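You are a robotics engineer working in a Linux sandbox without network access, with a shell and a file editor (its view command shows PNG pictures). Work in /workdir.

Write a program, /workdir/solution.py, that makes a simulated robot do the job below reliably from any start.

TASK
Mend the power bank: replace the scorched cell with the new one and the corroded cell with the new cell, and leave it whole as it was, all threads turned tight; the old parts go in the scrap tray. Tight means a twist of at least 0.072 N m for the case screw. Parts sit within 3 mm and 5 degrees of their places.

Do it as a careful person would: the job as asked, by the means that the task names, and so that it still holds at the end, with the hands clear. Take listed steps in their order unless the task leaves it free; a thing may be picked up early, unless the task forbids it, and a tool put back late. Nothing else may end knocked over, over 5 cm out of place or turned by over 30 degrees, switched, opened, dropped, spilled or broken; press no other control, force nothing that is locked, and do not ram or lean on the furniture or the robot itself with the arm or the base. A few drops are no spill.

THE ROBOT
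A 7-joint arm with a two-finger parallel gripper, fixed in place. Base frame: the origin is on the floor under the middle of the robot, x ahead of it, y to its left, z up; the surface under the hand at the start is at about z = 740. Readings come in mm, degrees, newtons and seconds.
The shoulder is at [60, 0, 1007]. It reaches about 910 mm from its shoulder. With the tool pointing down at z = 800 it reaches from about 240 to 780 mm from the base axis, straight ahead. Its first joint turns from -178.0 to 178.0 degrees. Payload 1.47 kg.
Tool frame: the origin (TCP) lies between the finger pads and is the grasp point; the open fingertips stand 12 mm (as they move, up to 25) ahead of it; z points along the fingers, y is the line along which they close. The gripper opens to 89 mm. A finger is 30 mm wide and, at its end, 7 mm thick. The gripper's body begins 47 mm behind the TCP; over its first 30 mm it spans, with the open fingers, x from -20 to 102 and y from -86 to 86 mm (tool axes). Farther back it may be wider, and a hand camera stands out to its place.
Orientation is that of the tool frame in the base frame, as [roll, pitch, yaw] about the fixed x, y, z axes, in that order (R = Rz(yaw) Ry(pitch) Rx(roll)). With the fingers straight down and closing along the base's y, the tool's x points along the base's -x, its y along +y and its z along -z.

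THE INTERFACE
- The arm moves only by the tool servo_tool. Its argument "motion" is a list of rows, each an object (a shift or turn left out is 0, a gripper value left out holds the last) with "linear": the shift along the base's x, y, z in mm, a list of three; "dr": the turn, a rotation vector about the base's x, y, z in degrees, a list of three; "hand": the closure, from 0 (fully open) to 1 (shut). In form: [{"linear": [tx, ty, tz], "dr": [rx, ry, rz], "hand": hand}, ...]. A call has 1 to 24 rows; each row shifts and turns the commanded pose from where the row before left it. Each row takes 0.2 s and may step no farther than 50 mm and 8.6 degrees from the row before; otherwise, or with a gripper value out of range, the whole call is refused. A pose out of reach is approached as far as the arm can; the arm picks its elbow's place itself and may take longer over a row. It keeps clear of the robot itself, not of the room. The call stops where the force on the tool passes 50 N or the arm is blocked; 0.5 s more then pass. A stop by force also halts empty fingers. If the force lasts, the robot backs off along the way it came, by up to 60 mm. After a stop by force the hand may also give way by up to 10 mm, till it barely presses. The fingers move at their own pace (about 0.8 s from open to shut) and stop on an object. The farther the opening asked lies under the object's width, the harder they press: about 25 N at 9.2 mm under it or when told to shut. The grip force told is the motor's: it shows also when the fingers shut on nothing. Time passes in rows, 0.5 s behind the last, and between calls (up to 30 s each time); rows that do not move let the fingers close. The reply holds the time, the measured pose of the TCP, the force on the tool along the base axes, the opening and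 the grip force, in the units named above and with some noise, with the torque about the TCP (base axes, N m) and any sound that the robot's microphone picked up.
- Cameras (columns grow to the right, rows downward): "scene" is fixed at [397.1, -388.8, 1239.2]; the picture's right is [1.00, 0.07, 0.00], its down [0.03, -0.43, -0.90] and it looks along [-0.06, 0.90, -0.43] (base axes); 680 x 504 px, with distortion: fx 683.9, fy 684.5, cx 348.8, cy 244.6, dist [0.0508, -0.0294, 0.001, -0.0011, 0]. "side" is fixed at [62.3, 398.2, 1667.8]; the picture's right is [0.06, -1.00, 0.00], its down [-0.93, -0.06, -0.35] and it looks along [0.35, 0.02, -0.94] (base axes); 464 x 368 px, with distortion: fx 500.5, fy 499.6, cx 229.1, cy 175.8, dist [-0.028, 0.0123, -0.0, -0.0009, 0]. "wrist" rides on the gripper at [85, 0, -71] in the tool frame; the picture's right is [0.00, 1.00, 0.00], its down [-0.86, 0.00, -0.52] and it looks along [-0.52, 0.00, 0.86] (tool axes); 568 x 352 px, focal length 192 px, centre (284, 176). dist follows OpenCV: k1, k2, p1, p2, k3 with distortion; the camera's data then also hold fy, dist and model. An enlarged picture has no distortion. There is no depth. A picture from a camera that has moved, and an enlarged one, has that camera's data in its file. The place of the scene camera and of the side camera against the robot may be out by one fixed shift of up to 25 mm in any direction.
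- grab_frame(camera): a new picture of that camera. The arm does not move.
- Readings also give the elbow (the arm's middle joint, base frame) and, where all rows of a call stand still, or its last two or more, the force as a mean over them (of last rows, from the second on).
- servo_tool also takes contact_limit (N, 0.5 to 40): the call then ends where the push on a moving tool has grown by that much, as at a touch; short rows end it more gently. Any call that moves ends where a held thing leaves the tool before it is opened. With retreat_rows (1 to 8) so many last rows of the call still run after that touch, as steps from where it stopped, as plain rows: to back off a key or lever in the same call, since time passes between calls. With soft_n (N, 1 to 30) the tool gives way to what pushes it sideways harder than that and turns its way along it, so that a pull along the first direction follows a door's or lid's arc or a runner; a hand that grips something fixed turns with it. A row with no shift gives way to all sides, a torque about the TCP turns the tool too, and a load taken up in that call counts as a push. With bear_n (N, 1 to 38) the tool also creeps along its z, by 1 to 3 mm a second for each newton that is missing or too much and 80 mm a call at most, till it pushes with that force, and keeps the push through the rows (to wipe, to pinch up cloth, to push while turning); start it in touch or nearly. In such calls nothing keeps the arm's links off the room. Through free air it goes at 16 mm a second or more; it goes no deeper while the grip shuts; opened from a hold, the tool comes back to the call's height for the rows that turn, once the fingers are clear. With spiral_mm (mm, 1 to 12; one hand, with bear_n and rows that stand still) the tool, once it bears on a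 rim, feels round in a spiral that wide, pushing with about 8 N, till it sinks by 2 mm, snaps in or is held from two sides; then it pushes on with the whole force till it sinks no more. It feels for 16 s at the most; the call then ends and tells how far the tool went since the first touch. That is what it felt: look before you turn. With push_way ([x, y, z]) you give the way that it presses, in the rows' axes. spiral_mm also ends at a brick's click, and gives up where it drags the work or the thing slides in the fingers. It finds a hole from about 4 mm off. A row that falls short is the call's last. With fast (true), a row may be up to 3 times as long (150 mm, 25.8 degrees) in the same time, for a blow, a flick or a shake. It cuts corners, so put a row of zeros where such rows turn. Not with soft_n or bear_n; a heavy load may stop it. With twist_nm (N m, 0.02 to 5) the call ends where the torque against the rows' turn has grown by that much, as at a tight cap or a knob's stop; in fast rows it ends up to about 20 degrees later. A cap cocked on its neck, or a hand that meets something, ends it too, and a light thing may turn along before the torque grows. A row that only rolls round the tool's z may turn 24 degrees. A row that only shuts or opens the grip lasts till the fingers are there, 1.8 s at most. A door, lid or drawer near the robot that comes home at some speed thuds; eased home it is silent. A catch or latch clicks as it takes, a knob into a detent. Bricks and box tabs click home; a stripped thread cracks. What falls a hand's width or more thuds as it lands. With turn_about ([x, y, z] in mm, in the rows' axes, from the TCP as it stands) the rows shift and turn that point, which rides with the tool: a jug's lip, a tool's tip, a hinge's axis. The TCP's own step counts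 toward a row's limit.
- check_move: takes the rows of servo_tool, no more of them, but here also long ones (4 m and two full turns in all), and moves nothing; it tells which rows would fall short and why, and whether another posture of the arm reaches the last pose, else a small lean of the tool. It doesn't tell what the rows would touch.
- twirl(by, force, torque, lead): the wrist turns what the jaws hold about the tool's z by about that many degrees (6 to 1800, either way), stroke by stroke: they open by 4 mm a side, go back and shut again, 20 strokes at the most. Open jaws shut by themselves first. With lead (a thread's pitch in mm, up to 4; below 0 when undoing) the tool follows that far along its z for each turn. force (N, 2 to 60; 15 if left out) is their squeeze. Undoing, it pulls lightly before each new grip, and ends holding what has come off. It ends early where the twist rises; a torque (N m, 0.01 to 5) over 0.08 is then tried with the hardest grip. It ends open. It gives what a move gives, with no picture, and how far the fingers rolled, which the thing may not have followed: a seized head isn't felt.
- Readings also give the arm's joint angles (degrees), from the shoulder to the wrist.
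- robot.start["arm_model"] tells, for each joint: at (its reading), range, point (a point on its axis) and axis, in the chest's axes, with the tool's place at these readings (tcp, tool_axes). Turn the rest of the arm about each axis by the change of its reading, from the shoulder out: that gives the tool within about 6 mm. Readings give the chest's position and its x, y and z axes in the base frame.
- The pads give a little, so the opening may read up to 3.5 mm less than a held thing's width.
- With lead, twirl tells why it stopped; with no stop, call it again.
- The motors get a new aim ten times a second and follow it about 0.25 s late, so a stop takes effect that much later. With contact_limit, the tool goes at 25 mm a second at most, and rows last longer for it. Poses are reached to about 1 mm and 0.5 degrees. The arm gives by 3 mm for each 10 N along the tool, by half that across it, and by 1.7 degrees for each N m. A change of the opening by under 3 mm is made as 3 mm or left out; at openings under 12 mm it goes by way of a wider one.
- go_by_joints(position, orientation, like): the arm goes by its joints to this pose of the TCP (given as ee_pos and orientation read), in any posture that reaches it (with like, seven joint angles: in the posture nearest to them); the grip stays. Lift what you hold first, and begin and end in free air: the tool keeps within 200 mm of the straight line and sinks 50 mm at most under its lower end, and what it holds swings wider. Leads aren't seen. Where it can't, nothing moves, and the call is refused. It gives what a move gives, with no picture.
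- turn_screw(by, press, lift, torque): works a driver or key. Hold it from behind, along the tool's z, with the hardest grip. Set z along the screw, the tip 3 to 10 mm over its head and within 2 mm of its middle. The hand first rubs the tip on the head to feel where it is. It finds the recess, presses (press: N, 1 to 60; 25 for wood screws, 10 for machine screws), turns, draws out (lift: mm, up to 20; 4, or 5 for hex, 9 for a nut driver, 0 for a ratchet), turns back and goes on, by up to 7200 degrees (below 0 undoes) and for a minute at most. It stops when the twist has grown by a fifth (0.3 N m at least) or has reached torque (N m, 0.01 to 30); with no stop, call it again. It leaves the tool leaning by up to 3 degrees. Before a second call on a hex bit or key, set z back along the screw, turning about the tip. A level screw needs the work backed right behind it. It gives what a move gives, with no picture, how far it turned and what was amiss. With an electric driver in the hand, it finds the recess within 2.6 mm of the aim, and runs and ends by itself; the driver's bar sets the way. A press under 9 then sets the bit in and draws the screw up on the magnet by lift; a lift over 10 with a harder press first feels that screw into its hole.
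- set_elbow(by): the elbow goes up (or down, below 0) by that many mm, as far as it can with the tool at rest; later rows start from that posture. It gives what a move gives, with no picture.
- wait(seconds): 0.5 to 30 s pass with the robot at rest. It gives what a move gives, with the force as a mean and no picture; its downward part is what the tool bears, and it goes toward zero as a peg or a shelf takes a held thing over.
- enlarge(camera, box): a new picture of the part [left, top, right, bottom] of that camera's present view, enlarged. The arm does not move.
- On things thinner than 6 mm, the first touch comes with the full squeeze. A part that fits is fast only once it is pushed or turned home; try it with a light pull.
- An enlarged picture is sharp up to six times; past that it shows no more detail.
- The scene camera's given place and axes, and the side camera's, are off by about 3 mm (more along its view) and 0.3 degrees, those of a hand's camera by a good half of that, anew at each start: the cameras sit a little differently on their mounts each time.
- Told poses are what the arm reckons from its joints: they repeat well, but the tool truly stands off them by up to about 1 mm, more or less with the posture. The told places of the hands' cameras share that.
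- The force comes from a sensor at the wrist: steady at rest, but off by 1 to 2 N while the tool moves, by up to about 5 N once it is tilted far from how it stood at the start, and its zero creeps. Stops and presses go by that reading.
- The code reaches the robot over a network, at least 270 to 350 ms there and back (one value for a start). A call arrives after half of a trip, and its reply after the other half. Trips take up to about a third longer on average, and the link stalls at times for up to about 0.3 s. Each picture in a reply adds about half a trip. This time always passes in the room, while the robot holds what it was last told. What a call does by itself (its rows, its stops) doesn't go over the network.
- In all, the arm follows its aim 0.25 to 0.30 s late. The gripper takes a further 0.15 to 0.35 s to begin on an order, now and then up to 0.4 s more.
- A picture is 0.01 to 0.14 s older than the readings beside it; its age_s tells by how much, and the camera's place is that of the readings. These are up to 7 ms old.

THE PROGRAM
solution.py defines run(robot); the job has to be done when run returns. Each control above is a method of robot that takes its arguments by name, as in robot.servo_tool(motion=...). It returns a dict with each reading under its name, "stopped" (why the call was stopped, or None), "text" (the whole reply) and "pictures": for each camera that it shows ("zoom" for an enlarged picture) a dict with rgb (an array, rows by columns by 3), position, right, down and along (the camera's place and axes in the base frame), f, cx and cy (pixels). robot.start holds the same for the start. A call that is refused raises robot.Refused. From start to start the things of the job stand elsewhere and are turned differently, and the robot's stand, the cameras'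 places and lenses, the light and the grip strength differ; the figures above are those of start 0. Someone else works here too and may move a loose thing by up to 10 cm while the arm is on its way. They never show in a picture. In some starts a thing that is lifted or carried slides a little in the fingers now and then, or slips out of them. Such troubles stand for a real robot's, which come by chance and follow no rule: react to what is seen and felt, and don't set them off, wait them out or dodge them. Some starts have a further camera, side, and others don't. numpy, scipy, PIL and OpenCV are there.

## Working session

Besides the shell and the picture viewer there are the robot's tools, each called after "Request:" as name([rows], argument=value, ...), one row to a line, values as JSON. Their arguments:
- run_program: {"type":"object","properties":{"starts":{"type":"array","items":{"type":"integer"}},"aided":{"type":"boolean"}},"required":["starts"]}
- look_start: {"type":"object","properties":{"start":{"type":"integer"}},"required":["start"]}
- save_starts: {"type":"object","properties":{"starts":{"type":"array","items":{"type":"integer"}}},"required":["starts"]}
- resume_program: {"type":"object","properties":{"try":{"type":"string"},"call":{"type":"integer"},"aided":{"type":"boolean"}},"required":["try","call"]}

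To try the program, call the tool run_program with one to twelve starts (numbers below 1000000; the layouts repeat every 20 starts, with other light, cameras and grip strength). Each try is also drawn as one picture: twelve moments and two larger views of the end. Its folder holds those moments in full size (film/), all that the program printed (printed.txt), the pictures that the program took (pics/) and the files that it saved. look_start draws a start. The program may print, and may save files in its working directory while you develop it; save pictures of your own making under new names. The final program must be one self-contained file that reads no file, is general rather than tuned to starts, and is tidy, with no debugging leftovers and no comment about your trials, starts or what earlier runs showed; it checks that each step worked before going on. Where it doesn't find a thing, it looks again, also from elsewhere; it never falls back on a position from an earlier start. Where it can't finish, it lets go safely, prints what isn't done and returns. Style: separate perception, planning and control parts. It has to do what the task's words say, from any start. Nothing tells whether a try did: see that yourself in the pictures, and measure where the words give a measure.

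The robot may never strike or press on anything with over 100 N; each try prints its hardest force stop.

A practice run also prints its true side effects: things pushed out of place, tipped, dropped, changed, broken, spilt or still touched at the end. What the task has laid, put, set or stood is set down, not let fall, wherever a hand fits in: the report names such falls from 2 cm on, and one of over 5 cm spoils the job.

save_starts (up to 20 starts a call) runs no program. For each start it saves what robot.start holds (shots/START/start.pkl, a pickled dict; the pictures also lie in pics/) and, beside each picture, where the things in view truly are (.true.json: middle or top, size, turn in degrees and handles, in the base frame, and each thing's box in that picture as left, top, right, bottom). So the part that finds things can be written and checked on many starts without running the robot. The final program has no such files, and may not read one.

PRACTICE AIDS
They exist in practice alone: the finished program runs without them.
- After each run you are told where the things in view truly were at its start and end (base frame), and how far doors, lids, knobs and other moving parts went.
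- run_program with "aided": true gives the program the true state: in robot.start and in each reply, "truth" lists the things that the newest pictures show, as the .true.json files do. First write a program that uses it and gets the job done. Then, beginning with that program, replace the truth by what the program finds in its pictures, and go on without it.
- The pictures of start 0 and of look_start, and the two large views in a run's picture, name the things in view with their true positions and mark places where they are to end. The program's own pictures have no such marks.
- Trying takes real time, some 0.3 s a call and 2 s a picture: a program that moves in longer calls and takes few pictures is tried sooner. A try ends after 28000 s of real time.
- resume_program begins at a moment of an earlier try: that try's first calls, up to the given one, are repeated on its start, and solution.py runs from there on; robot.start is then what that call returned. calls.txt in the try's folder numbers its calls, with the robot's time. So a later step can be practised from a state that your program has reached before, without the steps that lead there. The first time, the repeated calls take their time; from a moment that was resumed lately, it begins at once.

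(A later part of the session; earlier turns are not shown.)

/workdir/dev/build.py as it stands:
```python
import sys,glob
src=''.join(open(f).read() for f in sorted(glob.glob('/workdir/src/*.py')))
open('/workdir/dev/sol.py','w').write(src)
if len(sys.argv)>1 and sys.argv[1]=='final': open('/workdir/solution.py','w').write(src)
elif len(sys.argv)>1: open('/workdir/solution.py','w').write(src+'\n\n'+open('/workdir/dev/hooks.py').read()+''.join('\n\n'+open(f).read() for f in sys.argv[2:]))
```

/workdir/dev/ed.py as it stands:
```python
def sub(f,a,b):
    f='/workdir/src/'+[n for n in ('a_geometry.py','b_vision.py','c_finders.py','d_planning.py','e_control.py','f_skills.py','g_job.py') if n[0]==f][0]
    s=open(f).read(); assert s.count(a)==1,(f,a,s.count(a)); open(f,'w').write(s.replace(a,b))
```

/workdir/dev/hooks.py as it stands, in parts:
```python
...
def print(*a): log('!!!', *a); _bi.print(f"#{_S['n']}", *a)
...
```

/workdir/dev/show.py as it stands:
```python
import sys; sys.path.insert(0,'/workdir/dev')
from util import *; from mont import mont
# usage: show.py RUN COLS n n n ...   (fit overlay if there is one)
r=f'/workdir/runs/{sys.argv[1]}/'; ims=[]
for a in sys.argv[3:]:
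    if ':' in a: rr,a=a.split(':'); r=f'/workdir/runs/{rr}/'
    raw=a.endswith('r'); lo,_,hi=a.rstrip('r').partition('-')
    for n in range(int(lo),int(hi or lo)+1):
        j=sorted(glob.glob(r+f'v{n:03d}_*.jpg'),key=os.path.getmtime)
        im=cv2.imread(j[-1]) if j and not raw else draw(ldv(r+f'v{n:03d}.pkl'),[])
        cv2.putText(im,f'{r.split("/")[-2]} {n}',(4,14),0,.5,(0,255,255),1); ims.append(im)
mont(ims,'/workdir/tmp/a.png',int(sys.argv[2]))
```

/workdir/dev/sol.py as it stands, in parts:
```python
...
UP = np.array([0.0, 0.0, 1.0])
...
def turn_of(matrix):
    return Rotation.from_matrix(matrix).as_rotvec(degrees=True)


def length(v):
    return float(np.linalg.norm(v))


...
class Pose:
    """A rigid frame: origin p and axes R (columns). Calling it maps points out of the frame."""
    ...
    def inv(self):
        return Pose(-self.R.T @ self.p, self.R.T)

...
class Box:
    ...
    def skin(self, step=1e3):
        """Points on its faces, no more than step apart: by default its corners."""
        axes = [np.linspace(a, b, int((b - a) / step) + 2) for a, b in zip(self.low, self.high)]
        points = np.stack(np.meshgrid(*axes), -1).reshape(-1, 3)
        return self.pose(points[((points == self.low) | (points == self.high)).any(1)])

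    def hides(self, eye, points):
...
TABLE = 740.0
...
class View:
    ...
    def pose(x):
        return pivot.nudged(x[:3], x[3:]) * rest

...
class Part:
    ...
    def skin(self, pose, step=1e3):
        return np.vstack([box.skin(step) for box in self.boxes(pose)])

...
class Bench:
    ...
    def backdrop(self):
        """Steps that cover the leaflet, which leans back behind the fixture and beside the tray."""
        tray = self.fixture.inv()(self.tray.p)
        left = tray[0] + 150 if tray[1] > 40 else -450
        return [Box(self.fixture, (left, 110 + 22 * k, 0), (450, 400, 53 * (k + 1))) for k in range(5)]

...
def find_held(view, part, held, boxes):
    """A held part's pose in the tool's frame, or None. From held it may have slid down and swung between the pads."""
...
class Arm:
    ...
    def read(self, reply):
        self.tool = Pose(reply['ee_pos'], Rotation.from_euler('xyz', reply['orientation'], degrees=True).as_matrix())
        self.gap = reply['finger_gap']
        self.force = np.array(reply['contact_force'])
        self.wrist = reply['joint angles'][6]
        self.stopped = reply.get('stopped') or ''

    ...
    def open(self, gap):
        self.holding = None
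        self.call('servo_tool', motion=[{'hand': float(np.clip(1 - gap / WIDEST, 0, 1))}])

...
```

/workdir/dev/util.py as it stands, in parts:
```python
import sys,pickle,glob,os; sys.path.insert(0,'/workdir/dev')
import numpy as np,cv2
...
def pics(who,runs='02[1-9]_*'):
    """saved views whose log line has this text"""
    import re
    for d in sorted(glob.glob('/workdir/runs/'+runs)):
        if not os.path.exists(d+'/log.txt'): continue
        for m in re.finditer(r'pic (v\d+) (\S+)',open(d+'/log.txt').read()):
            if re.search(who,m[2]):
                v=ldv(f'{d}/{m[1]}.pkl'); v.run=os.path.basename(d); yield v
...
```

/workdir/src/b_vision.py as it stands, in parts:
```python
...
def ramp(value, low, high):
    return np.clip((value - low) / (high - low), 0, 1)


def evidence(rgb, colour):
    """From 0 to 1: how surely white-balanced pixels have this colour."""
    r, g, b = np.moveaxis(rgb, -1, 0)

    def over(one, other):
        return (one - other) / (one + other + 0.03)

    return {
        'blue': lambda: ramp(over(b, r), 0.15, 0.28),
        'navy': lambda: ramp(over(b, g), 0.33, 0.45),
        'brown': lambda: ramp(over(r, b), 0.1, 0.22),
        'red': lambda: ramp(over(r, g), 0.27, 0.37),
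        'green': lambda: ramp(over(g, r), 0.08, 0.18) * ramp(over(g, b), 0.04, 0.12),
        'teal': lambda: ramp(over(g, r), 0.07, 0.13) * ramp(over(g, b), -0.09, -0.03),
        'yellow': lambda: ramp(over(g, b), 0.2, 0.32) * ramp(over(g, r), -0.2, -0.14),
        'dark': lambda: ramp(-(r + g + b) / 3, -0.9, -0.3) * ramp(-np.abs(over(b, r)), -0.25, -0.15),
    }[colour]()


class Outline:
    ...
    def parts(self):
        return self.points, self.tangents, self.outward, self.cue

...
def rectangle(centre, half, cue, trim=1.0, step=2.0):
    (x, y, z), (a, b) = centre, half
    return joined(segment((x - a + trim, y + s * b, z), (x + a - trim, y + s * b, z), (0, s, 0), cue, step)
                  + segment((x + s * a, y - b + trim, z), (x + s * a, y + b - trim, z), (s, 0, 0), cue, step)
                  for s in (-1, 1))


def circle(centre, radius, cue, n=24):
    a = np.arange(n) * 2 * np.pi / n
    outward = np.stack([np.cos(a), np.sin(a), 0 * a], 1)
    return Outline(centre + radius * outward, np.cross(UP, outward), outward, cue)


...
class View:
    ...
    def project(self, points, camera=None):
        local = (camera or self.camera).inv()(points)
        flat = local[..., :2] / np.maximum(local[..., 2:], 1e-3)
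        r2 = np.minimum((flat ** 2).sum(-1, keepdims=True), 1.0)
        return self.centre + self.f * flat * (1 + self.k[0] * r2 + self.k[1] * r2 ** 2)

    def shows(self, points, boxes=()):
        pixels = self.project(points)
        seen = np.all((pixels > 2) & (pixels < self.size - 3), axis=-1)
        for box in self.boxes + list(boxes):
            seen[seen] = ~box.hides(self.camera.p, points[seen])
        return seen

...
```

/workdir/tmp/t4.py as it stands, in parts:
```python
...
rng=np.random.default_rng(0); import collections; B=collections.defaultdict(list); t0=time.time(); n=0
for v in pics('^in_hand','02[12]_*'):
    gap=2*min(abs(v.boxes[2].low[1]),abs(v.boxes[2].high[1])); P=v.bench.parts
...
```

View /workdir/tmp/a.png

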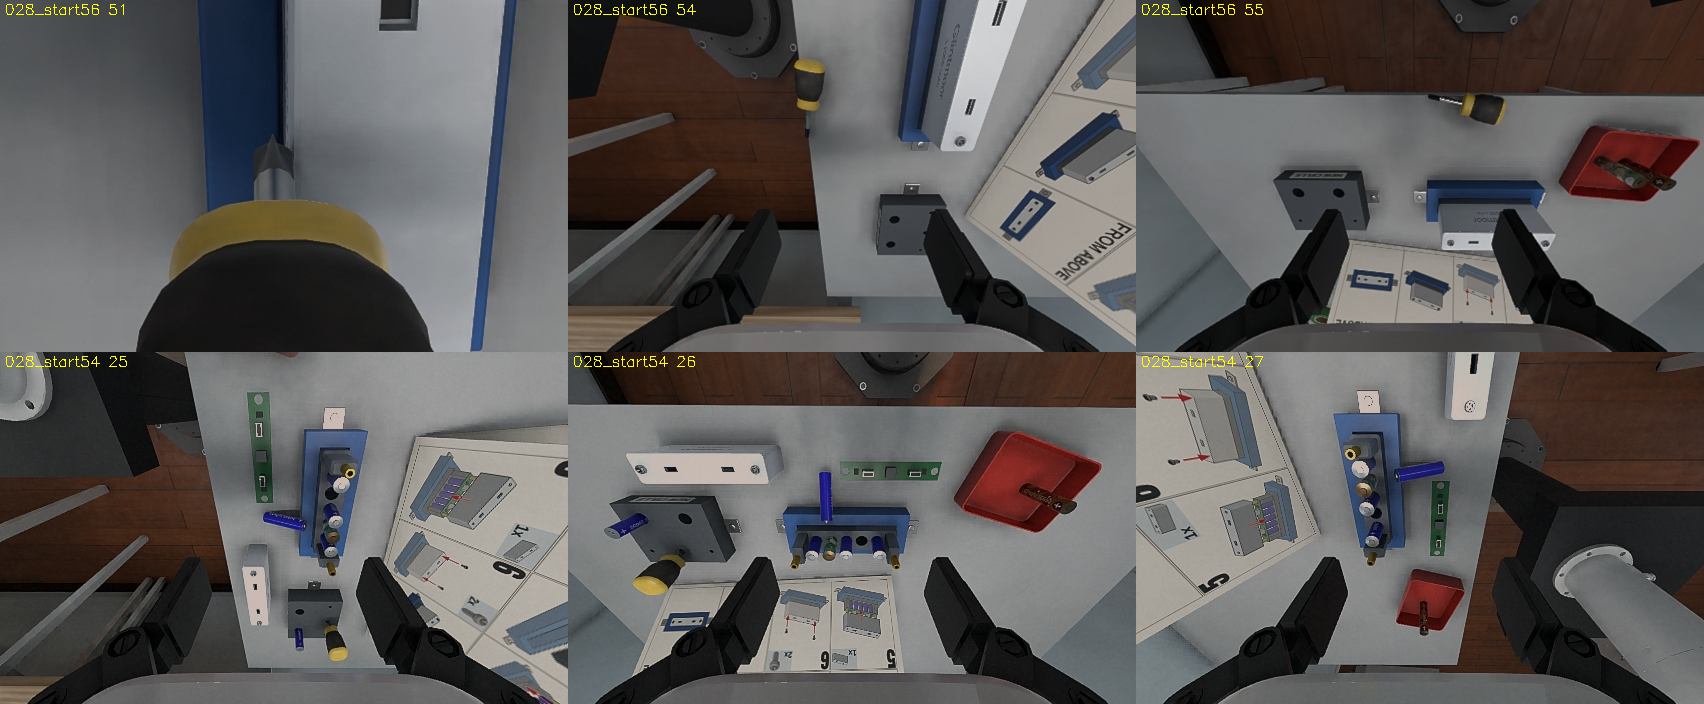

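```bash
cd /workdir && grep -lE "left the tool" runs/*/log.txt runs/*/printed.txt 2>/dev/null | sort -u | while read f; do echo "$f: $(grep -E 'left the tool' $f | head -3 | cut -c1-110 | tr '\n' '|')"; done; echo; grep -E "^!!!" runs/02[1-8]*/log.txt | grep -v Stopped | cut -c1-120; ls runs/028_start54 | head -20; cat runs/028_start54/calls.txt | sed -n 186,194p | cut -c1-200
```

```text
runs/014_start14/log.txt: roll t 38.9 22 p [ 59.    0.5 864.1] [179.7, -0.1, 48.4] F [-0.2  0.3  0.9] T [-0.02, -0.02, 0.02] gap 0.0 21.|
runs/014_start17/log.txt: roll t 35.9 19 p [ 58.4   0.8 863.6] [179.8, -0.1, 53.2] F [ 0.4 -0.3  1.2] T [0.02, 0.0, 0.01] gap 0.0 19.4 s|
runs/018_start0/log.txt: #171 364s move<go [ 52.73  -7.97 194.9 ] y152.8 t[-0.  -0.1] F [ 0.1 -0.2  0.3] T [0.021, 0.021, 0.0] g 0.0 19|
runs/018_start1/log.txt: #116 257s move<pick [  1.15   0.11 136.2 ] y180.0 t[-0.1 -0.1] F [0.5 0.2 0.7] T [-0.007, 0.064, -0.01] g 0.0 |#128 286s open<shut<pick [  0.73   2.52 120.3 ] y180.0 t[-0.2 -0.5] F [ 0.4 -0.4  0.3] T [0.064, 0.064, 0.0] g|#130 288s move<pick [  0.81   3.01 124.6 ] y180.0 t[-0.2 -0.5] F [-0.  -0.4  0.1] T [0.049, -0.007, 0.0] g 0.0|
runs/018_start14/log.txt: #208 448s move<go [279.62 -27.9  192.4 ] y89.8 t[-0.1 -0.2] F [ 0.4 -0.2 -0.3] T [0.01, 0.09, 0.01] g 0.0 23.1|
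runs/018_start3/log.txt: #240 524s move<go [-11.33  -5.72 150.2 ] y180.0 t[0. 0.] F [-0.2  0.1  0. ] T [-0.0, -0.042, -0.01] g 0.0 18.9|
runs/019_start3/log.txt: #63 715s roll [-57.99   0.2  124.3 ] y153.5 t[ 0.1 -0.3] F [-0.5 -0.5  0.8] T [0.049, -0.064, -0.01] g 0.0 17.|#74 739s roll [-57.85   0.34 124.4 ] y-102.0 t[ 0.1 -0.4] F [-0.1 -0.4  0.7] T [0.064, -0.036, -0.01] g 0.0 17|#129 856s roll [ 59.11   0.47 124.3 ] y160.3 t[-0.1  0.1] F [-0.4  0.1  1.2] T [0.021, -0.035, -0.01] g 0.0 17|
runs/021_start4/log.txt: #315 681s roll<twiddle<by_hand [-58.9    0.24 124.2 ] y131.5 t[-0.1 -0.3] F [-0.3 -0.   0.3] T [0.05, -0.021, |#367 800s roll<twiddle<by_hand [ 60.46   0.08 124.2 ] y120.7 t[-0.1 -0.3] F [-0.5  0.2  1. ] T [0.0, -0.057, 0|
runs/022_start30/log.txt: #166 366s carry<scrap<replace [-184.87   54.54  112.2 ] y135.6 t[10.1 -9.7] F [ 0.1 -0.2 -0.3] T [0.071, 0.014|
runs/022_start32/log.txt: #205 437s carry<scrap<replace [ 16.88 -33.42 117.  ] y-180.0 t[ 0.  -0.1] F [-0.1  0.6  0.5] T [-0.08, -0.03, |
runs/028_start50/log.txt: #172 376s carry<scrap<replace [-187.2    54.59  111.2 ] y135.1 t[ 9.7 -9.6] F [-0.6  0.4  0. ] T [-0.05, -0.07|
runs/028_start54/log.txt: #190 401s carry<mount<replace [ -9.05 -57.47 111.8 ] y-180.0 t[-0.2 -0. ] F [0.4 0.1 0.1] T [-0.01, 0.08, 0.0]|

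runs/021_start4/log.txt:!!! A screw: the hand met something as it turned.
runs/021_start4/log.txt:!!! A screw: the hand met something as it turned.
runs/022_start20/log.txt:!!! The new cell: the hand met something on its way.
runs/022_start21/log.txt:!!! The screwdriver: it does not go into its place.
runs/022_start23/log.txt:!!! The screwdriver: it does not go into its place.
runs/022_start26/log.txt:!!! The board: it does not go into its place.
runs/022_start27/log.txt:!!! The new cell: it does not go into its place.
runs/022_start28/log.txt:!!! The new cell: it does not go into its place.
runs/022_start29/log.txt:!!! The cover: it does not go into its place.
runs/022_start30/log.txt:!!! The scorched cell: it slipped out of the fingers.
runs/022_start32/log.txt:!!! The corroded cell: it slipped out of the fingers.
runs/027_start34/log.txt:!!! The corroded cell: it did not stay where it was put.
runs/027_start35/log.txt:!!! The corroded cell: it did not stay where it was put.
runs/027_start36/log.txt:!!! The scorched cell: it is not where it was.
runs/027_start37/log.txt:!!! The corroded cell: it did not stay where it was put.
runs/027_start38/log.txt:!!! The scorched cell: it is not where it was.
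runs/027_start39/log.txt:!!! The corroded cell: it did not stay where it was put.
runs/027_start40/log.txt:!!! The corroded cell: it did not stay where it was put.
runs/027_start41/log.txt:!!! The corroded cell: it did not stay where it was put.
runs/027_start42/log.txt:!!! The scorched cell: it is not where it was.
runs/027_start43/log.txt:!!! The corroded cell: it did not stay where it was put.
runs/027_start44/log.txt:!!! The corroded cell: it did not stay where it was put.
runs/027_start46/log.txt:!!! The corroded cell: it did not stay where it was put.
runs/028_start50/log.txt:!!! The scorched cell: it slipped out of the fingers.
runs/028_start53/log.txt:!!! The board: it is not where it was.
runs/028_start54/log.txt:!!! The new cell: it slipped out of the fingers.
runs/028_start56/log.txt:!!! The screwdriver: its tip is not to be seen.
calls.txt
film
film.png
log.txt
pics
printed.txt
solution.py
table.pkl
v001.pkl
v002.pkl
v003.pkl
v004.pkl
v004_find_fixture.jpg
v005.pkl
v005_find_tray.jpg
v006.pkl
v006_calibrate.jpg
v007.pkl
v007_calibrate.jpg
v008.pkl
186 391.8 s servo_tool
187 393.1 s servo_tool
188 394.7 s servo_tool
189 396.3 s servo_tool
190 401.4 s servo_tool
191 403.0 s servo_tool
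192 405.0 s servo_tool
193 406.9 s servo_tool
194 407.2 s grab_frame
```

```bash
cd /workdir && python3 dev/show.py 028_start50 3 21r-22r 2>/dev/null; python3 dev/show.py 028_start50 3 21-23r 028_start53:38-40r; grep -E "pic .*hunt" runs/022_start3[02]/log.txt
```

```text
runs/022_start30/log.txt:  #171 pic v020 hunt<scrap<replace f 192
runs/022_start30/log.txt:  #173 pic v021 hunt<scrap<replace f 192
runs/022_start30/log.txt:  #176 pic v022 hunt<scrap<replace f 192
runs/022_start30/log.txt:  #178 pic v023 hunt<scrap<replace f 192
runs/022_start32/log.txt:  #209 pic v028 hunt<scrap<replace f 192
runs/022_start32/log.txt:  #212 pic v029 hunt<scrap<replace f 192
runs/022_start32/log.txt:  #214 pic v030 hunt<scrap<replace f 192
runs/022_start32/log.txt:  #216 pic v031 hunt<scrap<replace f 192
```

View /workdir/tmp/a.png

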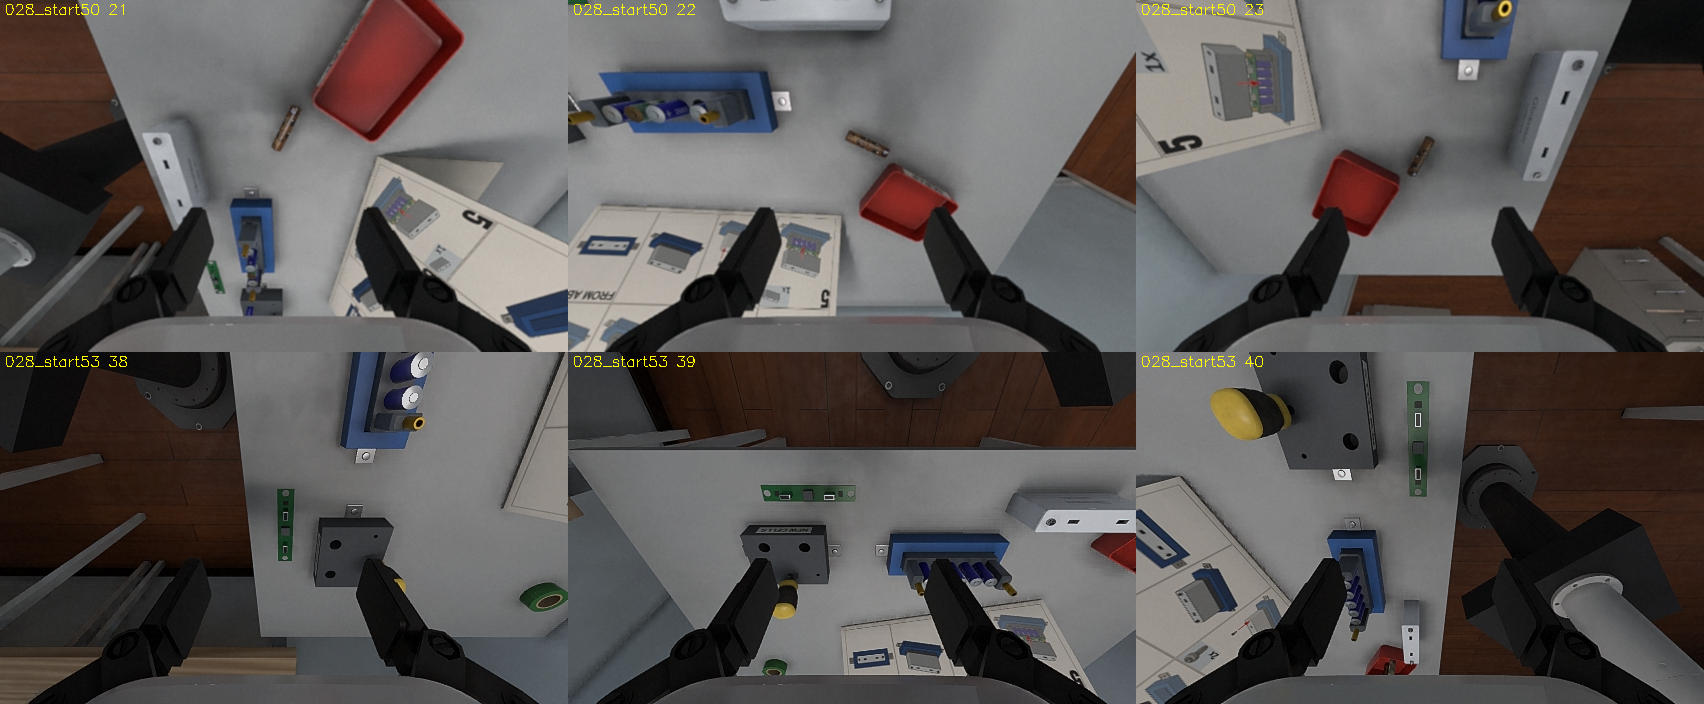

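```bash
cd /workdir && cat > tmp/t7.py <<'EOF'
import sys,time; sys.path.insert(0,'/workdir/dev')
from util import *; from sol import *
for v in pics('^in_hand','02[128]_*'):
    gap=2*min(abs(v.boxes[2].low[1]),abs(v.boxes[2].high[1])); P=v.bench.parts
    part=P[0] if gap>28 else P[1] if gap<15 else min(P[7:9],key=lambda p:(p.pose.p[2]>748, P.index(p)))
    boxes=v.bench.boxes(part); h=find_held(v,part,v.held,boxes)
    if h is None: print(v.run,v.name,part.name,'NONE'); continue
    def diff(a,b):
        pad=b.inv()((0,0,12)); return np.r_[a(pad)-b(pad),turn_of(a.R@b.R.T)]
    d=diff(h,v.held); m=np.abs(part.skin(h)-part.skin(v.held)).max()
    if m>2: print(v.run,v.name,v.who,part.name,d.round(1),round(m,1))
EOF
python3 tmp/t7.py; grep -h find_tip runs/02[128]*/log.txt | tr -s ' ' | sed 's/> find_tip//' | tr '\n' ' '; echo; grep -c spiral runs/028*/log.txt | tr '\n' ' '
```

```text
021_start5 v011 in_hand<check_grip<park cover [ 0.3 -0.1  6.9 -0.  -0.  -0.1] 6.9
022_start23 v041 in_hand<check_grip<mount cover [ 0.2  0.1  5.4  0.  -0.1 -0. ] 5.5
022_start27 v024 in_hand<check_grip<mount new cell [-0.5 -0.   6.6 -0.   0.4 -0. ] 6.7
022_start27 v025 in_hand<check_grip<lower new cell [ 4.4 -0.1  1.8 -0.  -5.3  0. ] 4.7
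022_start29 v041 in_hand<check_grip<mount cover [-2.6  0.1 13.8  0.  -0.4 -0.1] 14.2
  [-0.9 3.43 82.19]   [-1.9 2.66 82.3 ]   [-0.3 2.35 81.89]   [-0.2 1.92 81.8 ]   [-5.5 3.96 81.66]   [-6.3 3.17 81.31]   [-1.3 3.14 81.8 ]   [-2. 2.35 81.79]   [-0.4 3.15 81.71]   [-0.7 2.69 81.89]   [ 0.6 3.27 82.1 ]   [-0.3 2.32 81.89]   [ 4.9 0.69 80.1 ]   [ 5. 0.58 79.92]   [ 5.3 0.47 79.29]   [ 5.3 0.34 79.2 ]   [-0.1 2.12 82.09]   [-0.2 1.8 82.11]   [-0. 3.34 81.8 ]   [-0.1 2.82 81.9 ]   [-0.1 2.6 81.9]   [-0.5 3.17 81.8 ]   [-0.4 2.67 81.5 ]   [-0.5 2.49 81.81]   [ 0.2 3.2 82.11]   [-0.2 2.45 81.9 ]   [-0.6 3.83 81.8 ]   [-0.8 3.25 81.89]   [-0.6 3.03 81.81]   None   None   None   [-0.5 3.27 82.1 ]   [-0.6 2.73 82. ]   [ 0.2 3.3 82.1]   [-0. 2.86 82.28] 
runs/028_start47/log.txt:1 runs/028_start48/log.txt:0 runs/028_start49/log.txt:0 runs/028_start50/log.txt:0 runs/028_start51/log.txt:1 runs/028_start52/log.txt:0 runs/028_start53/log.txt:0 runs/028_start54/log.txt:0 runs/028_start55/log.txt:1 runs/028_start56/log.txt:1 runs/028_start57/log.txt:1 runs/028_start58/log.txt:0 
```

```bash
cd /workdir && python3 dev/show.py 022_start30 3 20-21r 022_start32:28-29r 027_start34:$(grep -m1 -oP "pic v\K\d+(?= hunt)" runs/027_start34/log.txt | sed 's/^0*//')r 027_start40:$(grep -m1 -oP "pic v\K\d+(?= hunt)" runs/027_start40/log.txt | sed 's/^0*//')r
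```

```text
(no output)
```

View /workdir/tmp/a.png

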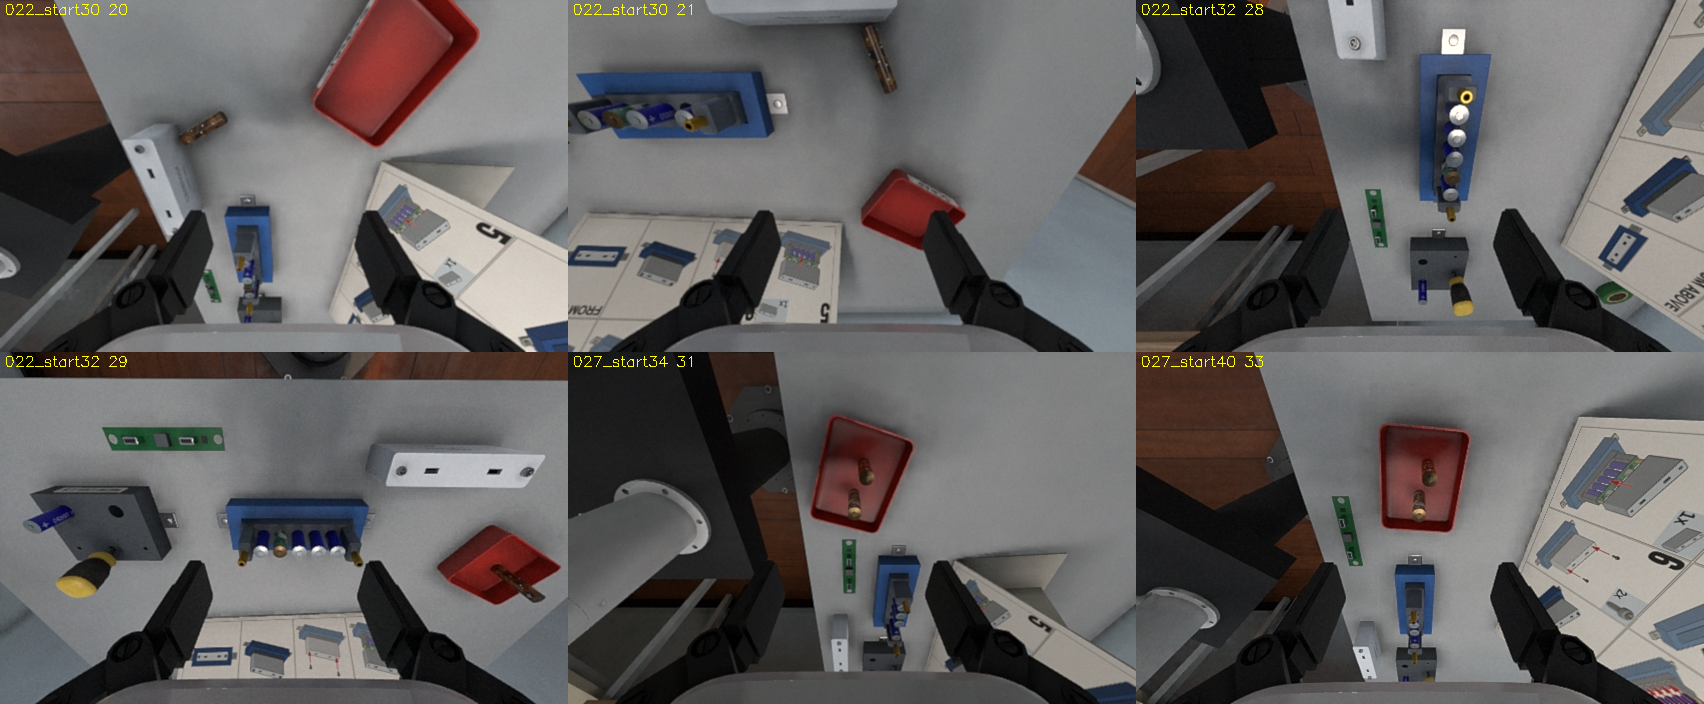

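```bash
cd /workdir && cat > /tmp/e.py <<'EOF'
import sys; sys.path.insert(0,'/workdir/dev')
from ed import sub
sub('b', """        'green': lambda""", """        'dull': lambda: ramp(over(g, 0.85 * b + 0.15 * r), 0.015, 0.04) * ramp(-(r + g + b) / 3, -0.85, -0.65),
        'green': lambda""")
s=open('/workdir/src/b_vision.py').read().rstrip('\n')
s+='''


class Cloud:
    """For each point in the space over the table, from -1 to 1: how well the pictures agree that it has a colour.

    A picture has no say on what the boxes hide in it, and none for the colour where one of the alike lies behind.
    """

    def __init__(self, views, centre, radius, step, colour, boxes, alike):
        self.low, self.step = np.array([centre[0] - radius, centre[1] - radius, TABLE - 6]), step
        shape = (np.array([2 * radius, 2 * radius, 125]) / step).astype(int)
        self.points = self.low + step * np.indices(shape).reshape(3, -1).T
        found = []
        for view in views:
            spread = max(0.5, 0.4 * step * view.f / length(centre - view.camera.p))
            image = cv2.GaussianBlur(evidence(view.rgb, colour).astype(np.float32), (0, 0), spread)
            found.append(map_coordinates(image, view.project(self.points).T[::-1], order=1))
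        likely = np.sum(found, 0) > 0.8
        points, votes = self.points[likely], np.where(likely, 0.0, -1.0)
        for view, share in zip(views, found):
            vote, eye = (2 * share[likely] - 1) * view.shows(points, boxes), view.camera.p
            for box in alike:
                vote[vote > 0] *= ~box.hides(eye, 3 * points[vote > 0] - 2 * eye)
            votes[likely] += vote / len(views)
        self.votes = votes.reshape(shape)

    def at(self, points):
        return map_coordinates(self.votes, np.moveaxis((points - self.low) / self.step, -1, 0), order=1, cval=-1)

    def match(self, marks, blanks, corners, count=3):
        """Poses over the table that put the marks on the colour and the blanks off it: (score, pose), the best first."""
        def merit(p, R):
            on, off, ends = (p[:, None] + (a - middle) @ R.transpose(0, 2, 1) for a in (marks, blanks, corners))
            return (self.at(on).mean(1) - np.maximum(self.at(off), 0).mean(1)
                    - 0.02 * np.maximum(TABLE - 3 - ends[..., 2].min(1), 0))

        def turned(spins):
            return Rotation.from_rotvec(spins, degrees=True).as_matrix()

        random, middle, n = np.random.default_rng(0), marks.mean(0), 4000
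        weight = np.maximum(self.votes.ravel(), 1e-4) ** 2
        R = turned(random.uniform(-180, 180, (n, 1)) * UP) @ turned(random.normal(0, 70, (n, 3)) * random.random((n, 1)))
        p = self.points[random.choice(len(weight), n, p=weight / weight.sum())]
        p = p - np.einsum('nij,nj->ni', R, random.choice(marks, n) - middle)
        score = merit(p, R)
        for k in range(90):
            keep = np.argsort(-score)[:max(250, int(0.9 * len(score)))]
            p, R, score = p[keep], R[keep], score[keep]
            size = 0.97 ** k * random.random((len(p), 2))
            shifted, swung = p + random.normal(0, 8 * size[:, :1], p.shape), turned(random.normal(0, 20 * size[:, 1:], p.shape)) @ R
            new = merit(shifted, swung)
            better = new > score
            p[better], R[better], score[better] = shifted[better], swung[better], new[better]
        found = []
        for k in np.argsort(-score):
            if len(found) < count and all(length(p[k] - pose(middle)) > 20 for _, pose in found):
                found.append((float(score[k]), Pose(p[k] - R[k] @ middle, R[k])))
        return found


'''
open('/workdir/src/b_vision.py','w').write(s)
EOF
python3 /tmp/e.py; python3 dev/build.py; cat > tmp/h1.py <<'EOF'
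import sys,time; sys.path.insert(0,'/workdir/dev')
from util import *; from sol import *; import collections; from mont import mont
S=collections.defaultdict(list)
for v in pics('^hunt','02[278]_*'): S[v.run].append(v)
def ring(r,zs,n=6): return np.vstack([circle((0,0,z),r,'any',n).points for z in zs])
M={'Cell':(ring(4.5,range(6,60,6),4),np.vstack([ring(15,(12,32,52)),ring(3,(-8,73),4)])),
   'Board':(np.array(list(product(range(-63,64,9),(-9,9),[1.6])),float),rectangle((0,0,1.6),(73,19),'any',step=12).points),
   'Cover':(np.array(list(product((-33,-30,-27,27,30,33),[0],[56])),float),np.array(list(product((-45,-30,-15,0,15,30,45),(-9,9),[56]))+[(x,0,56) for x in (-45,-15,0,15,45)],float)),
   'Driver':(np.vstack([ring(8,(88,93)),ring(8,[49])])+(6,3.4,0),np.vstack([ring(24,(49,90)),ring(6,(68,30,108))])+(6,3.4,0))}
ims=[]
for run,vs in S.items():
    if len(vs)<4 or not any(a in run for a in sys.argv[1:]): continue
    b=vs[0].bench; lost=[p for p in b.parts if p.lost][0]
    for part in [lost]+[p for p in b.parts[:2] if p is not lost and p.pose.p[2]<750 and length((p.middle-lost.middle)[:2])<150]:
        col={'Cell':'navy' if part.colour=='navy' else 'dull','Board':'green','Cover':'dark','Driver':'yellow'}[type(part).__name__]
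        t=time.time(); alike=[x for p in b.parts if p is not part and not isinstance(p,Cover) for x in p.boxes(p.pose)]
        c=Cloud(vs,lost.middle,180,4,col,b.boxes(part)+b.backdrop(),alike); t1=time.time()-t
        r=c.match(*M[type(part).__name__],part.skin(Pose()))
        print(run,part.name,'was',part.middle.round(),'%.1f %.1f'%(t1,time.time()-t),[(round(s,2),p((0,0,part.height/2)).round().tolist(),round(p.tilt)) for s,p in r])
EOF
python3 tmp/h1.py 022 028 start34 start36 start40
```

```text
022_start20 new cell was [492. 166. 777.] 0.2 0.4 [(0.03, [516.0, 191.0, 771.0], 28), (0.03, [561.0, 147.0, 771.0], 29)]
022_start21 screwdriver was [555. 194. 787.] 0.2 0.4 [(0.58, [563.0, 227.0, 772.0], 66)]
022_start23 screwdriver was [519.  88. 789.] 0.1 0.4 [(-1.0, [523.0, 2.0, 773.0], 89), (-1.0, [563.0, -5.0, 823.0], 32), (-1.0, [415.0, 81.0, 817.0], 57)]
022_start26 board was [400. 206. 748.] 0.2 0.5 [(0.26, [399.0, 204.0, 749.0], 19), (0.07, [386.0, 219.0, 746.0], 7), (-0.01, [417.0, 191.0, 749.0], 17)]
022_start27 new cell was [591. -71. 771.] 0.1 0.4 [(-0.05, [632.0, 10.0, 769.0], 42), (-0.18, [626.0, -0.0, 786.0], 23), (-0.41, [639.0, 23.0, 755.0], 79)]
022_start28 new cell was [664. -76. 772.] 0.1 0.4 [(-0.88, [663.0, -76.0, 775.0], 8), (-0.9, [663.0, -79.0, 796.0], 9), (-0.92, [652.0, -62.0, 777.0], 83)]
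022_start29 cover was [374. 159. 769.] 2.7 2.9 [(0.58, [251.0, 98.0, 823.0], 37), (0.55, [251.0, 177.0, 839.0], 67), (0.53, [239.0, 137.0, 804.0], 42)]
022_start30 scorched cell was [321. 572. 815.] 0.6 0.8 [(0.6, [148.0, 717.0, 825.0], 77), (0.58, [154.0, 686.0, 843.0], 71), (0.48, [148.0, 740.0, 828.0], 10)]
022_start32 corroded cell was [ 392. -127.  819.] 1.2 1.4 [(0.53, [265.0, -187.0, 815.0], 7), (0.49, [216.0, -169.0, 772.0], 1), (0.49, [271.0, -213.0, 845.0], 82)]
027_start34 corroded cell was [349.  42. 775.] 1.7 2.0 [(0.57, [232.0, 180.0, 745.0], 89), (0.54, [252.0, -132.0, 771.0], 14), (0.5, [239.0, 213.0, 766.0], 61)]
027_start34 board was [ 342. -106.  748.] 0.2 0.4 [(-0.12, [338.0, -101.0, 752.0], 27), (-0.13, [338.0, -75.0, 750.0], 36), (-0.23, [347.0, -74.0, 769.0], 51)]
027_start36 scorched cell was [469. 273. 783.] 1.0 1.2 [(0.52, [415.0, 98.0, 794.0], 38), (0.52, [423.0, 114.0, 821.0], 37), (0.52, [377.0, 105.0, 830.0], 1)]
027_start40 corroded cell was [229. 525. 775.] 1.2 1.5 [(0.62, [56.0, 694.0, 816.0], 7), (0.62, [68.0, 631.0, 847.0], 84), (0.59, [53.0, 366.0, 770.0], 3)]
027_start40 board was [198. 396. 748.] 0.4 0.7 [(0.38, [201.0, 398.0, 752.0], 76), (0.16, [209.0, 384.0, 747.0], 15), (0.12, [185.0, 415.0, 753.0], 71)]
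028_start50 scorched cell was [320. 573. 814.] 0.8 1.0 [(0.65, [150.0, 724.0, 836.0], 59), (0.6, [151.0, 700.0, 849.0], 88), (0.57, [146.0, 471.0, 817.0], 13)]
028_start53 board was [446.  78. 748.] 0.3 0.6 [(0.26, [488.0, 36.0, 750.0], 16), (0.03, [507.0, 18.0, 747.0], 6), (-0.02, [475.0, 53.0, 749.0], 5)]
028_start54 new cell was [ 368. -152.  815.] 0.2 0.5 [(0.7, [365.0, -187.0, 764.0], 58)]
028_start54 board was [ 339. -103.  748.] 0.2 0.5 [(0.28, [337.0, -103.0, 749.0], 21), (0.06, [337.0, -80.0, 748.0], 22), (-0.0, [337.0, -123.0, 758.0], 26)]
028_start56 screwdriver was [485. 121. 804.] 0.1 0.4 [(0.48, [386.0, 159.0, 759.0], 82), (0.13, [426.0, 84.0, 759.0], 87)]
```

```bash
cd /workdir && cat > tmp/h2.py <<'EOF'
import sys,time; sys.path.insert(0,'/workdir/dev')
from util import *; from sol import *; import collections; from mont import mont
ims=[]
for a in sys.argv[1:]:
    run,col=a.split(':')[:2]; vs=list(pics('^hunt|^circle',run))[:4]; lost=[p for p in vs[0].bench.parts if p.lost][0]
    at=np.array(eval(a.split(':')[2])) if a.count(':')>1 else lost.middle
    for v in vs:
        c=np.clip(v.project(at).astype(int),50,v.size-50); s=np.s_[c[1]-50:c[1]+50,c[0]-50:c[0]+50]
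        im=np.hstack([np.clip(v.rgb[s]*170,0,255)[:,:,::-1],np.repeat(evidence(v.rgb,col)[s][...,None]*255,3,2)]).astype('uint8')
        ims.append(cv2.resize(im,None,fx=2,fy=2,interpolation=cv2.INTER_NEAREST))
cv2.imwrite('tmp/a.png',np.vstack([np.hstack(ims[i:i+4]) for i in range(0,len(ims),4)]))
EOF
python3 tmp/h2.py 022_start27:navy 022_start28:navy 028_start50:dull:305,589,748 027_start40:dull 028_start53:green:490,37,742 022_start29:dark:373,159,796
```

```text
(no output)
```

View /workdir/tmp/a.png

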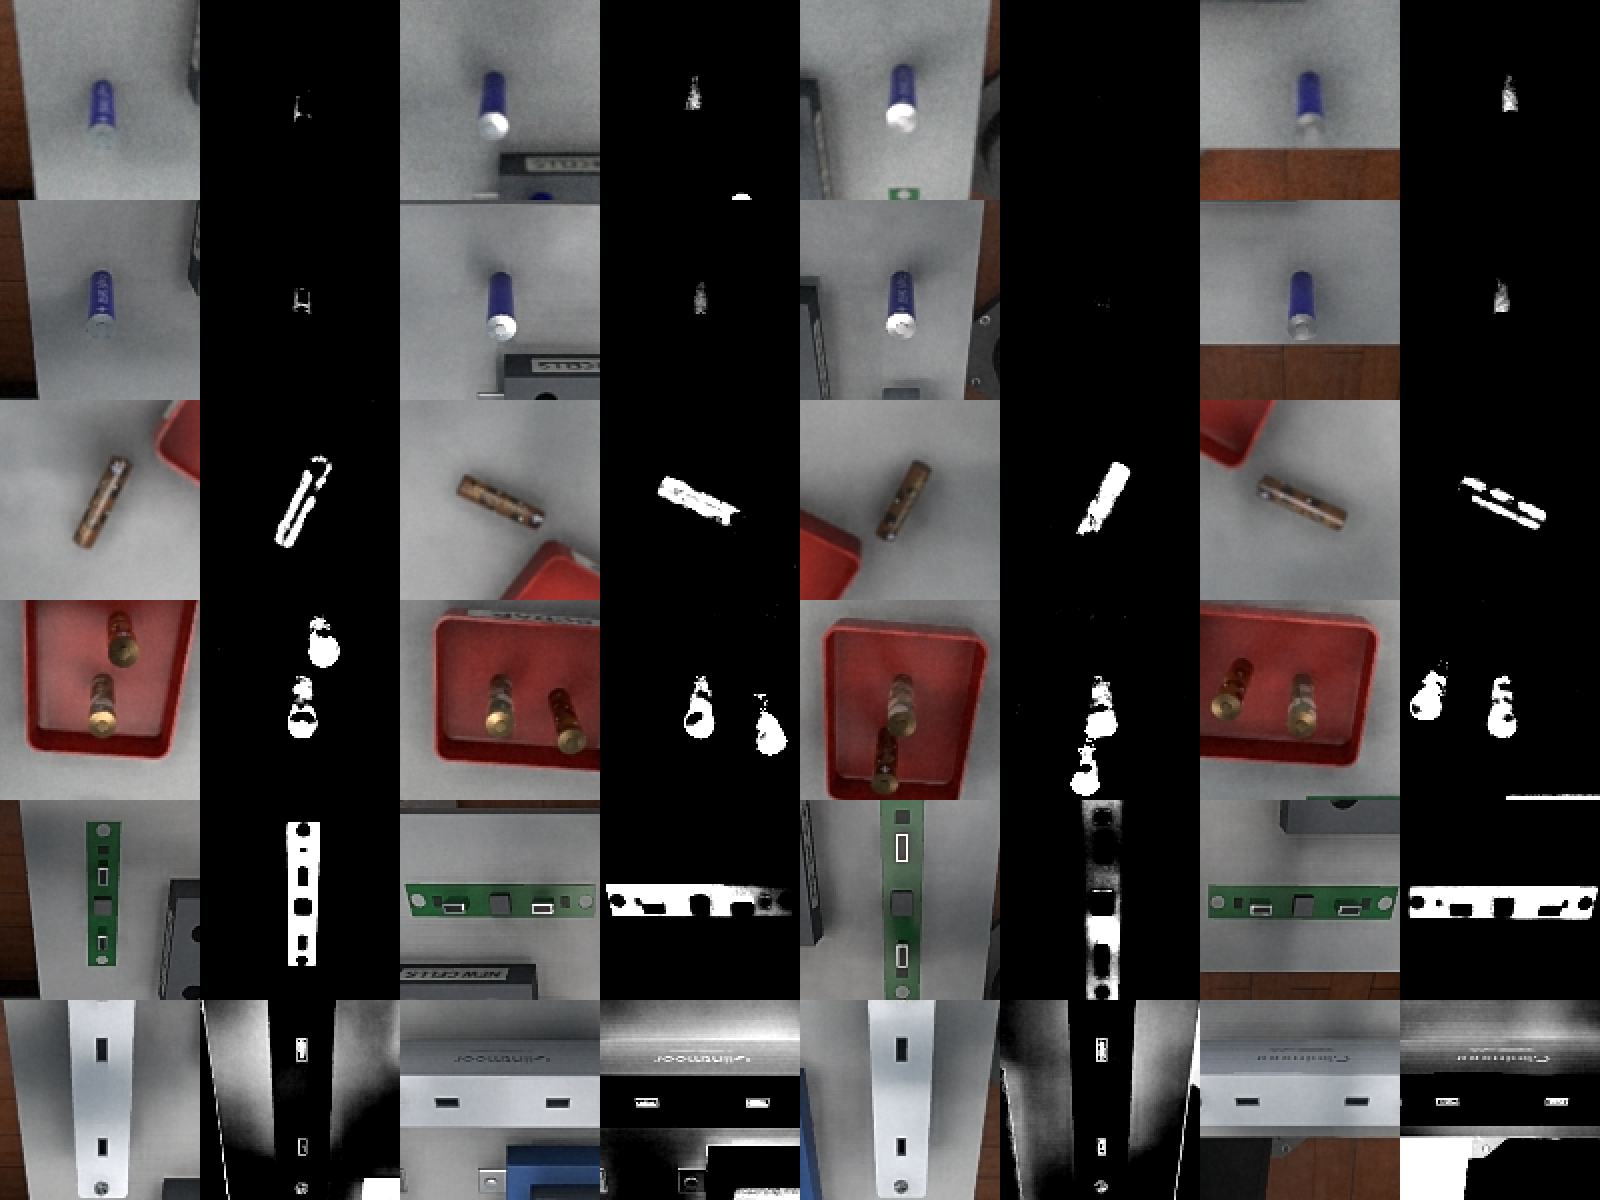

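```bash
cd /workdir && cat > /tmp/e.py <<'EOF'
import sys; sys.path.insert(0,'/workdir/dev')
from ed import sub
sub('b', "'navy': lambda: ramp(over(b, g), 0.33, 0.45),", "'navy': lambda: ramp(over(b, g), 0.1, 0.2) * ramp((r - g) / (np.abs(b - r) + 0.01), -0.27, -0.17),")
sub('b', "ramp(over(g, r), 0.08, 0.18) * ramp(over(g, b), 0.04, 0.12),", "ramp(over(g, r), 0.03, 0.09) * ramp(over(g, b), 0.02, 0.06),")
sub('b', """        'dark': lambda""", """        'black': lambda: ramp(-(r + g + b) / 3, -0.6, -0.35),
        'dark': lambda""")
sub('b', """        found = []
        for view in views:
            spread = max(0.5, 0.4 * step * view.f / length(centre - view.camera.p))
            image = cv2.GaussianBlur(evidence(view.rgb, colour).astype(np.float32), (0, 0), spread)
            found.append(map_coordinates(image, view.project(self.points).T[::-1], order=1))
""", """        found = [map_coordinates(view.blobs(colour, centre, step), view.project(self.points).T[::-1], order=1)
                 for view in views]
""")
sub('b', """    def normals(self""", """    def blobs(self, colour, near, step):
        \"\"\"The evidence for a colour, with print and gloss filled in and without areas too wide for a loose part.\"\"\"
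        scale = self.f / length(near - self.camera.p)
        small, wide = (np.ones((2 * int(size * scale / 2) + 1,) * 2) for size in (6, 55))
        image = cv2.morphologyEx(evidence(self.rgb, colour).astype(np.float32), cv2.MORPH_CLOSE, small)
        return cv2.GaussianBlur(cv2.morphologyEx(image, cv2.MORPH_TOPHAT, wide), (0, 0), max(0.5, 0.3 * step * scale))

    def normals(self""")
EOF
python3 /tmp/e.py; python3 dev/build.py; sed -i "s/'Cover':'dark'/'Cover':'black'/; s/lost.middle,180,4/lost.middle,180,3/" tmp/h1.py; python3 tmp/h1.py 022 028 start34 start36 start40
```

```text
022_start20 new cell was [492. 166. 777.] 0.5 0.7 [(0.32, [516.0, 191.0, 773.0], 19)]
022_start21 screwdriver was [555. 194. 787.] 0.5 0.7 [(0.72, [562.0, 226.0, 775.0], 60)]
022_start23 screwdriver was [519.  88. 789.] 0.3 0.6 [(-1.0, [621.0, 103.0, 845.0], 56), (-1.0, [490.0, 77.0, 808.0], 46), (-1.0, [609.0, -37.0, 789.0], 33)]
022_start26 board was [400. 206. 748.] 0.7 1.0 [(0.79, [401.0, 208.0, 748.0], 21), (0.41, [385.0, 220.0, 751.0], 6), (0.37, [417.0, 190.0, 751.0], 14)]
022_start27 new cell was [591. -71. 771.] 0.4 0.7 [(0.7, [596.0, -75.0, 766.0], 0)]
022_start28 new cell was [664. -76. 772.] 0.4 0.6 [(0.74, [664.0, -76.0, 767.0], 0)]
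022_start29 cover was [374. 159. 769.] 1.8 2.0 [(0.64, [382.0, 168.0, 772.0], 27), (0.43, [226.0, 293.0, 807.0], 66), (0.35, [540.0, 143.0, 764.0], 70)]
022_start30 scorched cell was [321. 572. 815.] 1.1 1.4 [(0.78, [230.0, 521.0, 749.0], 90), (0.44, [159.0, 517.0, 820.0], 44), (0.35, [149.0, 512.0, 809.0], 43)]
022_start32 corroded cell was [ 392. -127.  819.] 3.2 3.5 [(0.47, [263.0, -153.0, 783.0], 26), (0.47, [261.0, -67.0, 780.0], 7), (0.45, [268.0, -157.0, 820.0], 18)]
027_start34 corroded cell was [349.  42. 775.] 4.5 4.8 [(0.81, [349.0, 43.0, 781.0], 1), (0.57, [349.0, 43.0, 801.0], 11), (0.5, [254.0, 28.0, 770.0], 2)]
027_start34 board was [ 342. -106.  748.] 0.6 0.9 [(0.28, [338.0, -74.0, 752.0], 29), (0.27, [338.0, -101.0, 751.0], 34), (0.11, [347.0, -74.0, 771.0], 51)]
027_start36 scorched cell was [469. 273. 783.] 1.9 2.2 [(0.57, [295.0, 233.0, 778.0], 23)]
027_start40 corroded cell was [229. 525. 775.] 1.9 2.1 [(0.88, [229.0, 525.0, 780.0], 3)]
027_start40 board was [198. 396. 748.] 0.7 1.0 [(0.77, [197.0, 396.0, 748.0], 22), (0.36, [194.0, 409.0, 760.0], 88), (0.35, [177.0, 414.0, 749.0], 21)]
028_start50 scorched cell was [320. 573. 814.] 1.1 1.4 [(0.84, [307.0, 582.0, 751.0], 89), (0.32, [314.0, 574.0, 770.0], 14)]
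028_start53 board was [446.  78. 748.] 0.7 1.0 [(0.83, [491.0, 37.0, 748.0], 4), (0.46, [477.0, 51.0, 755.0], 6), (0.43, [508.0, 18.0, 750.0], 4)]
028_start54 new cell was [ 368. -152.  815.] 0.6 0.8 [(0.95, [365.0, -186.0, 763.0], 59)]
028_start54 board was [ 339. -103.  748.] 0.7 1.1 [(0.77, [336.0, -104.0, 752.0], 29), (0.54, [338.0, -83.0, 750.0], 7), (0.36, [340.0, -128.0, 750.0], 2)]
028_start56 screwdriver was [485. 121. 804.] 0.3 0.6 [(0.68, [377.0, 150.0, 766.0], 76), (0.27, [429.0, 86.0, 755.0], 89)]
```

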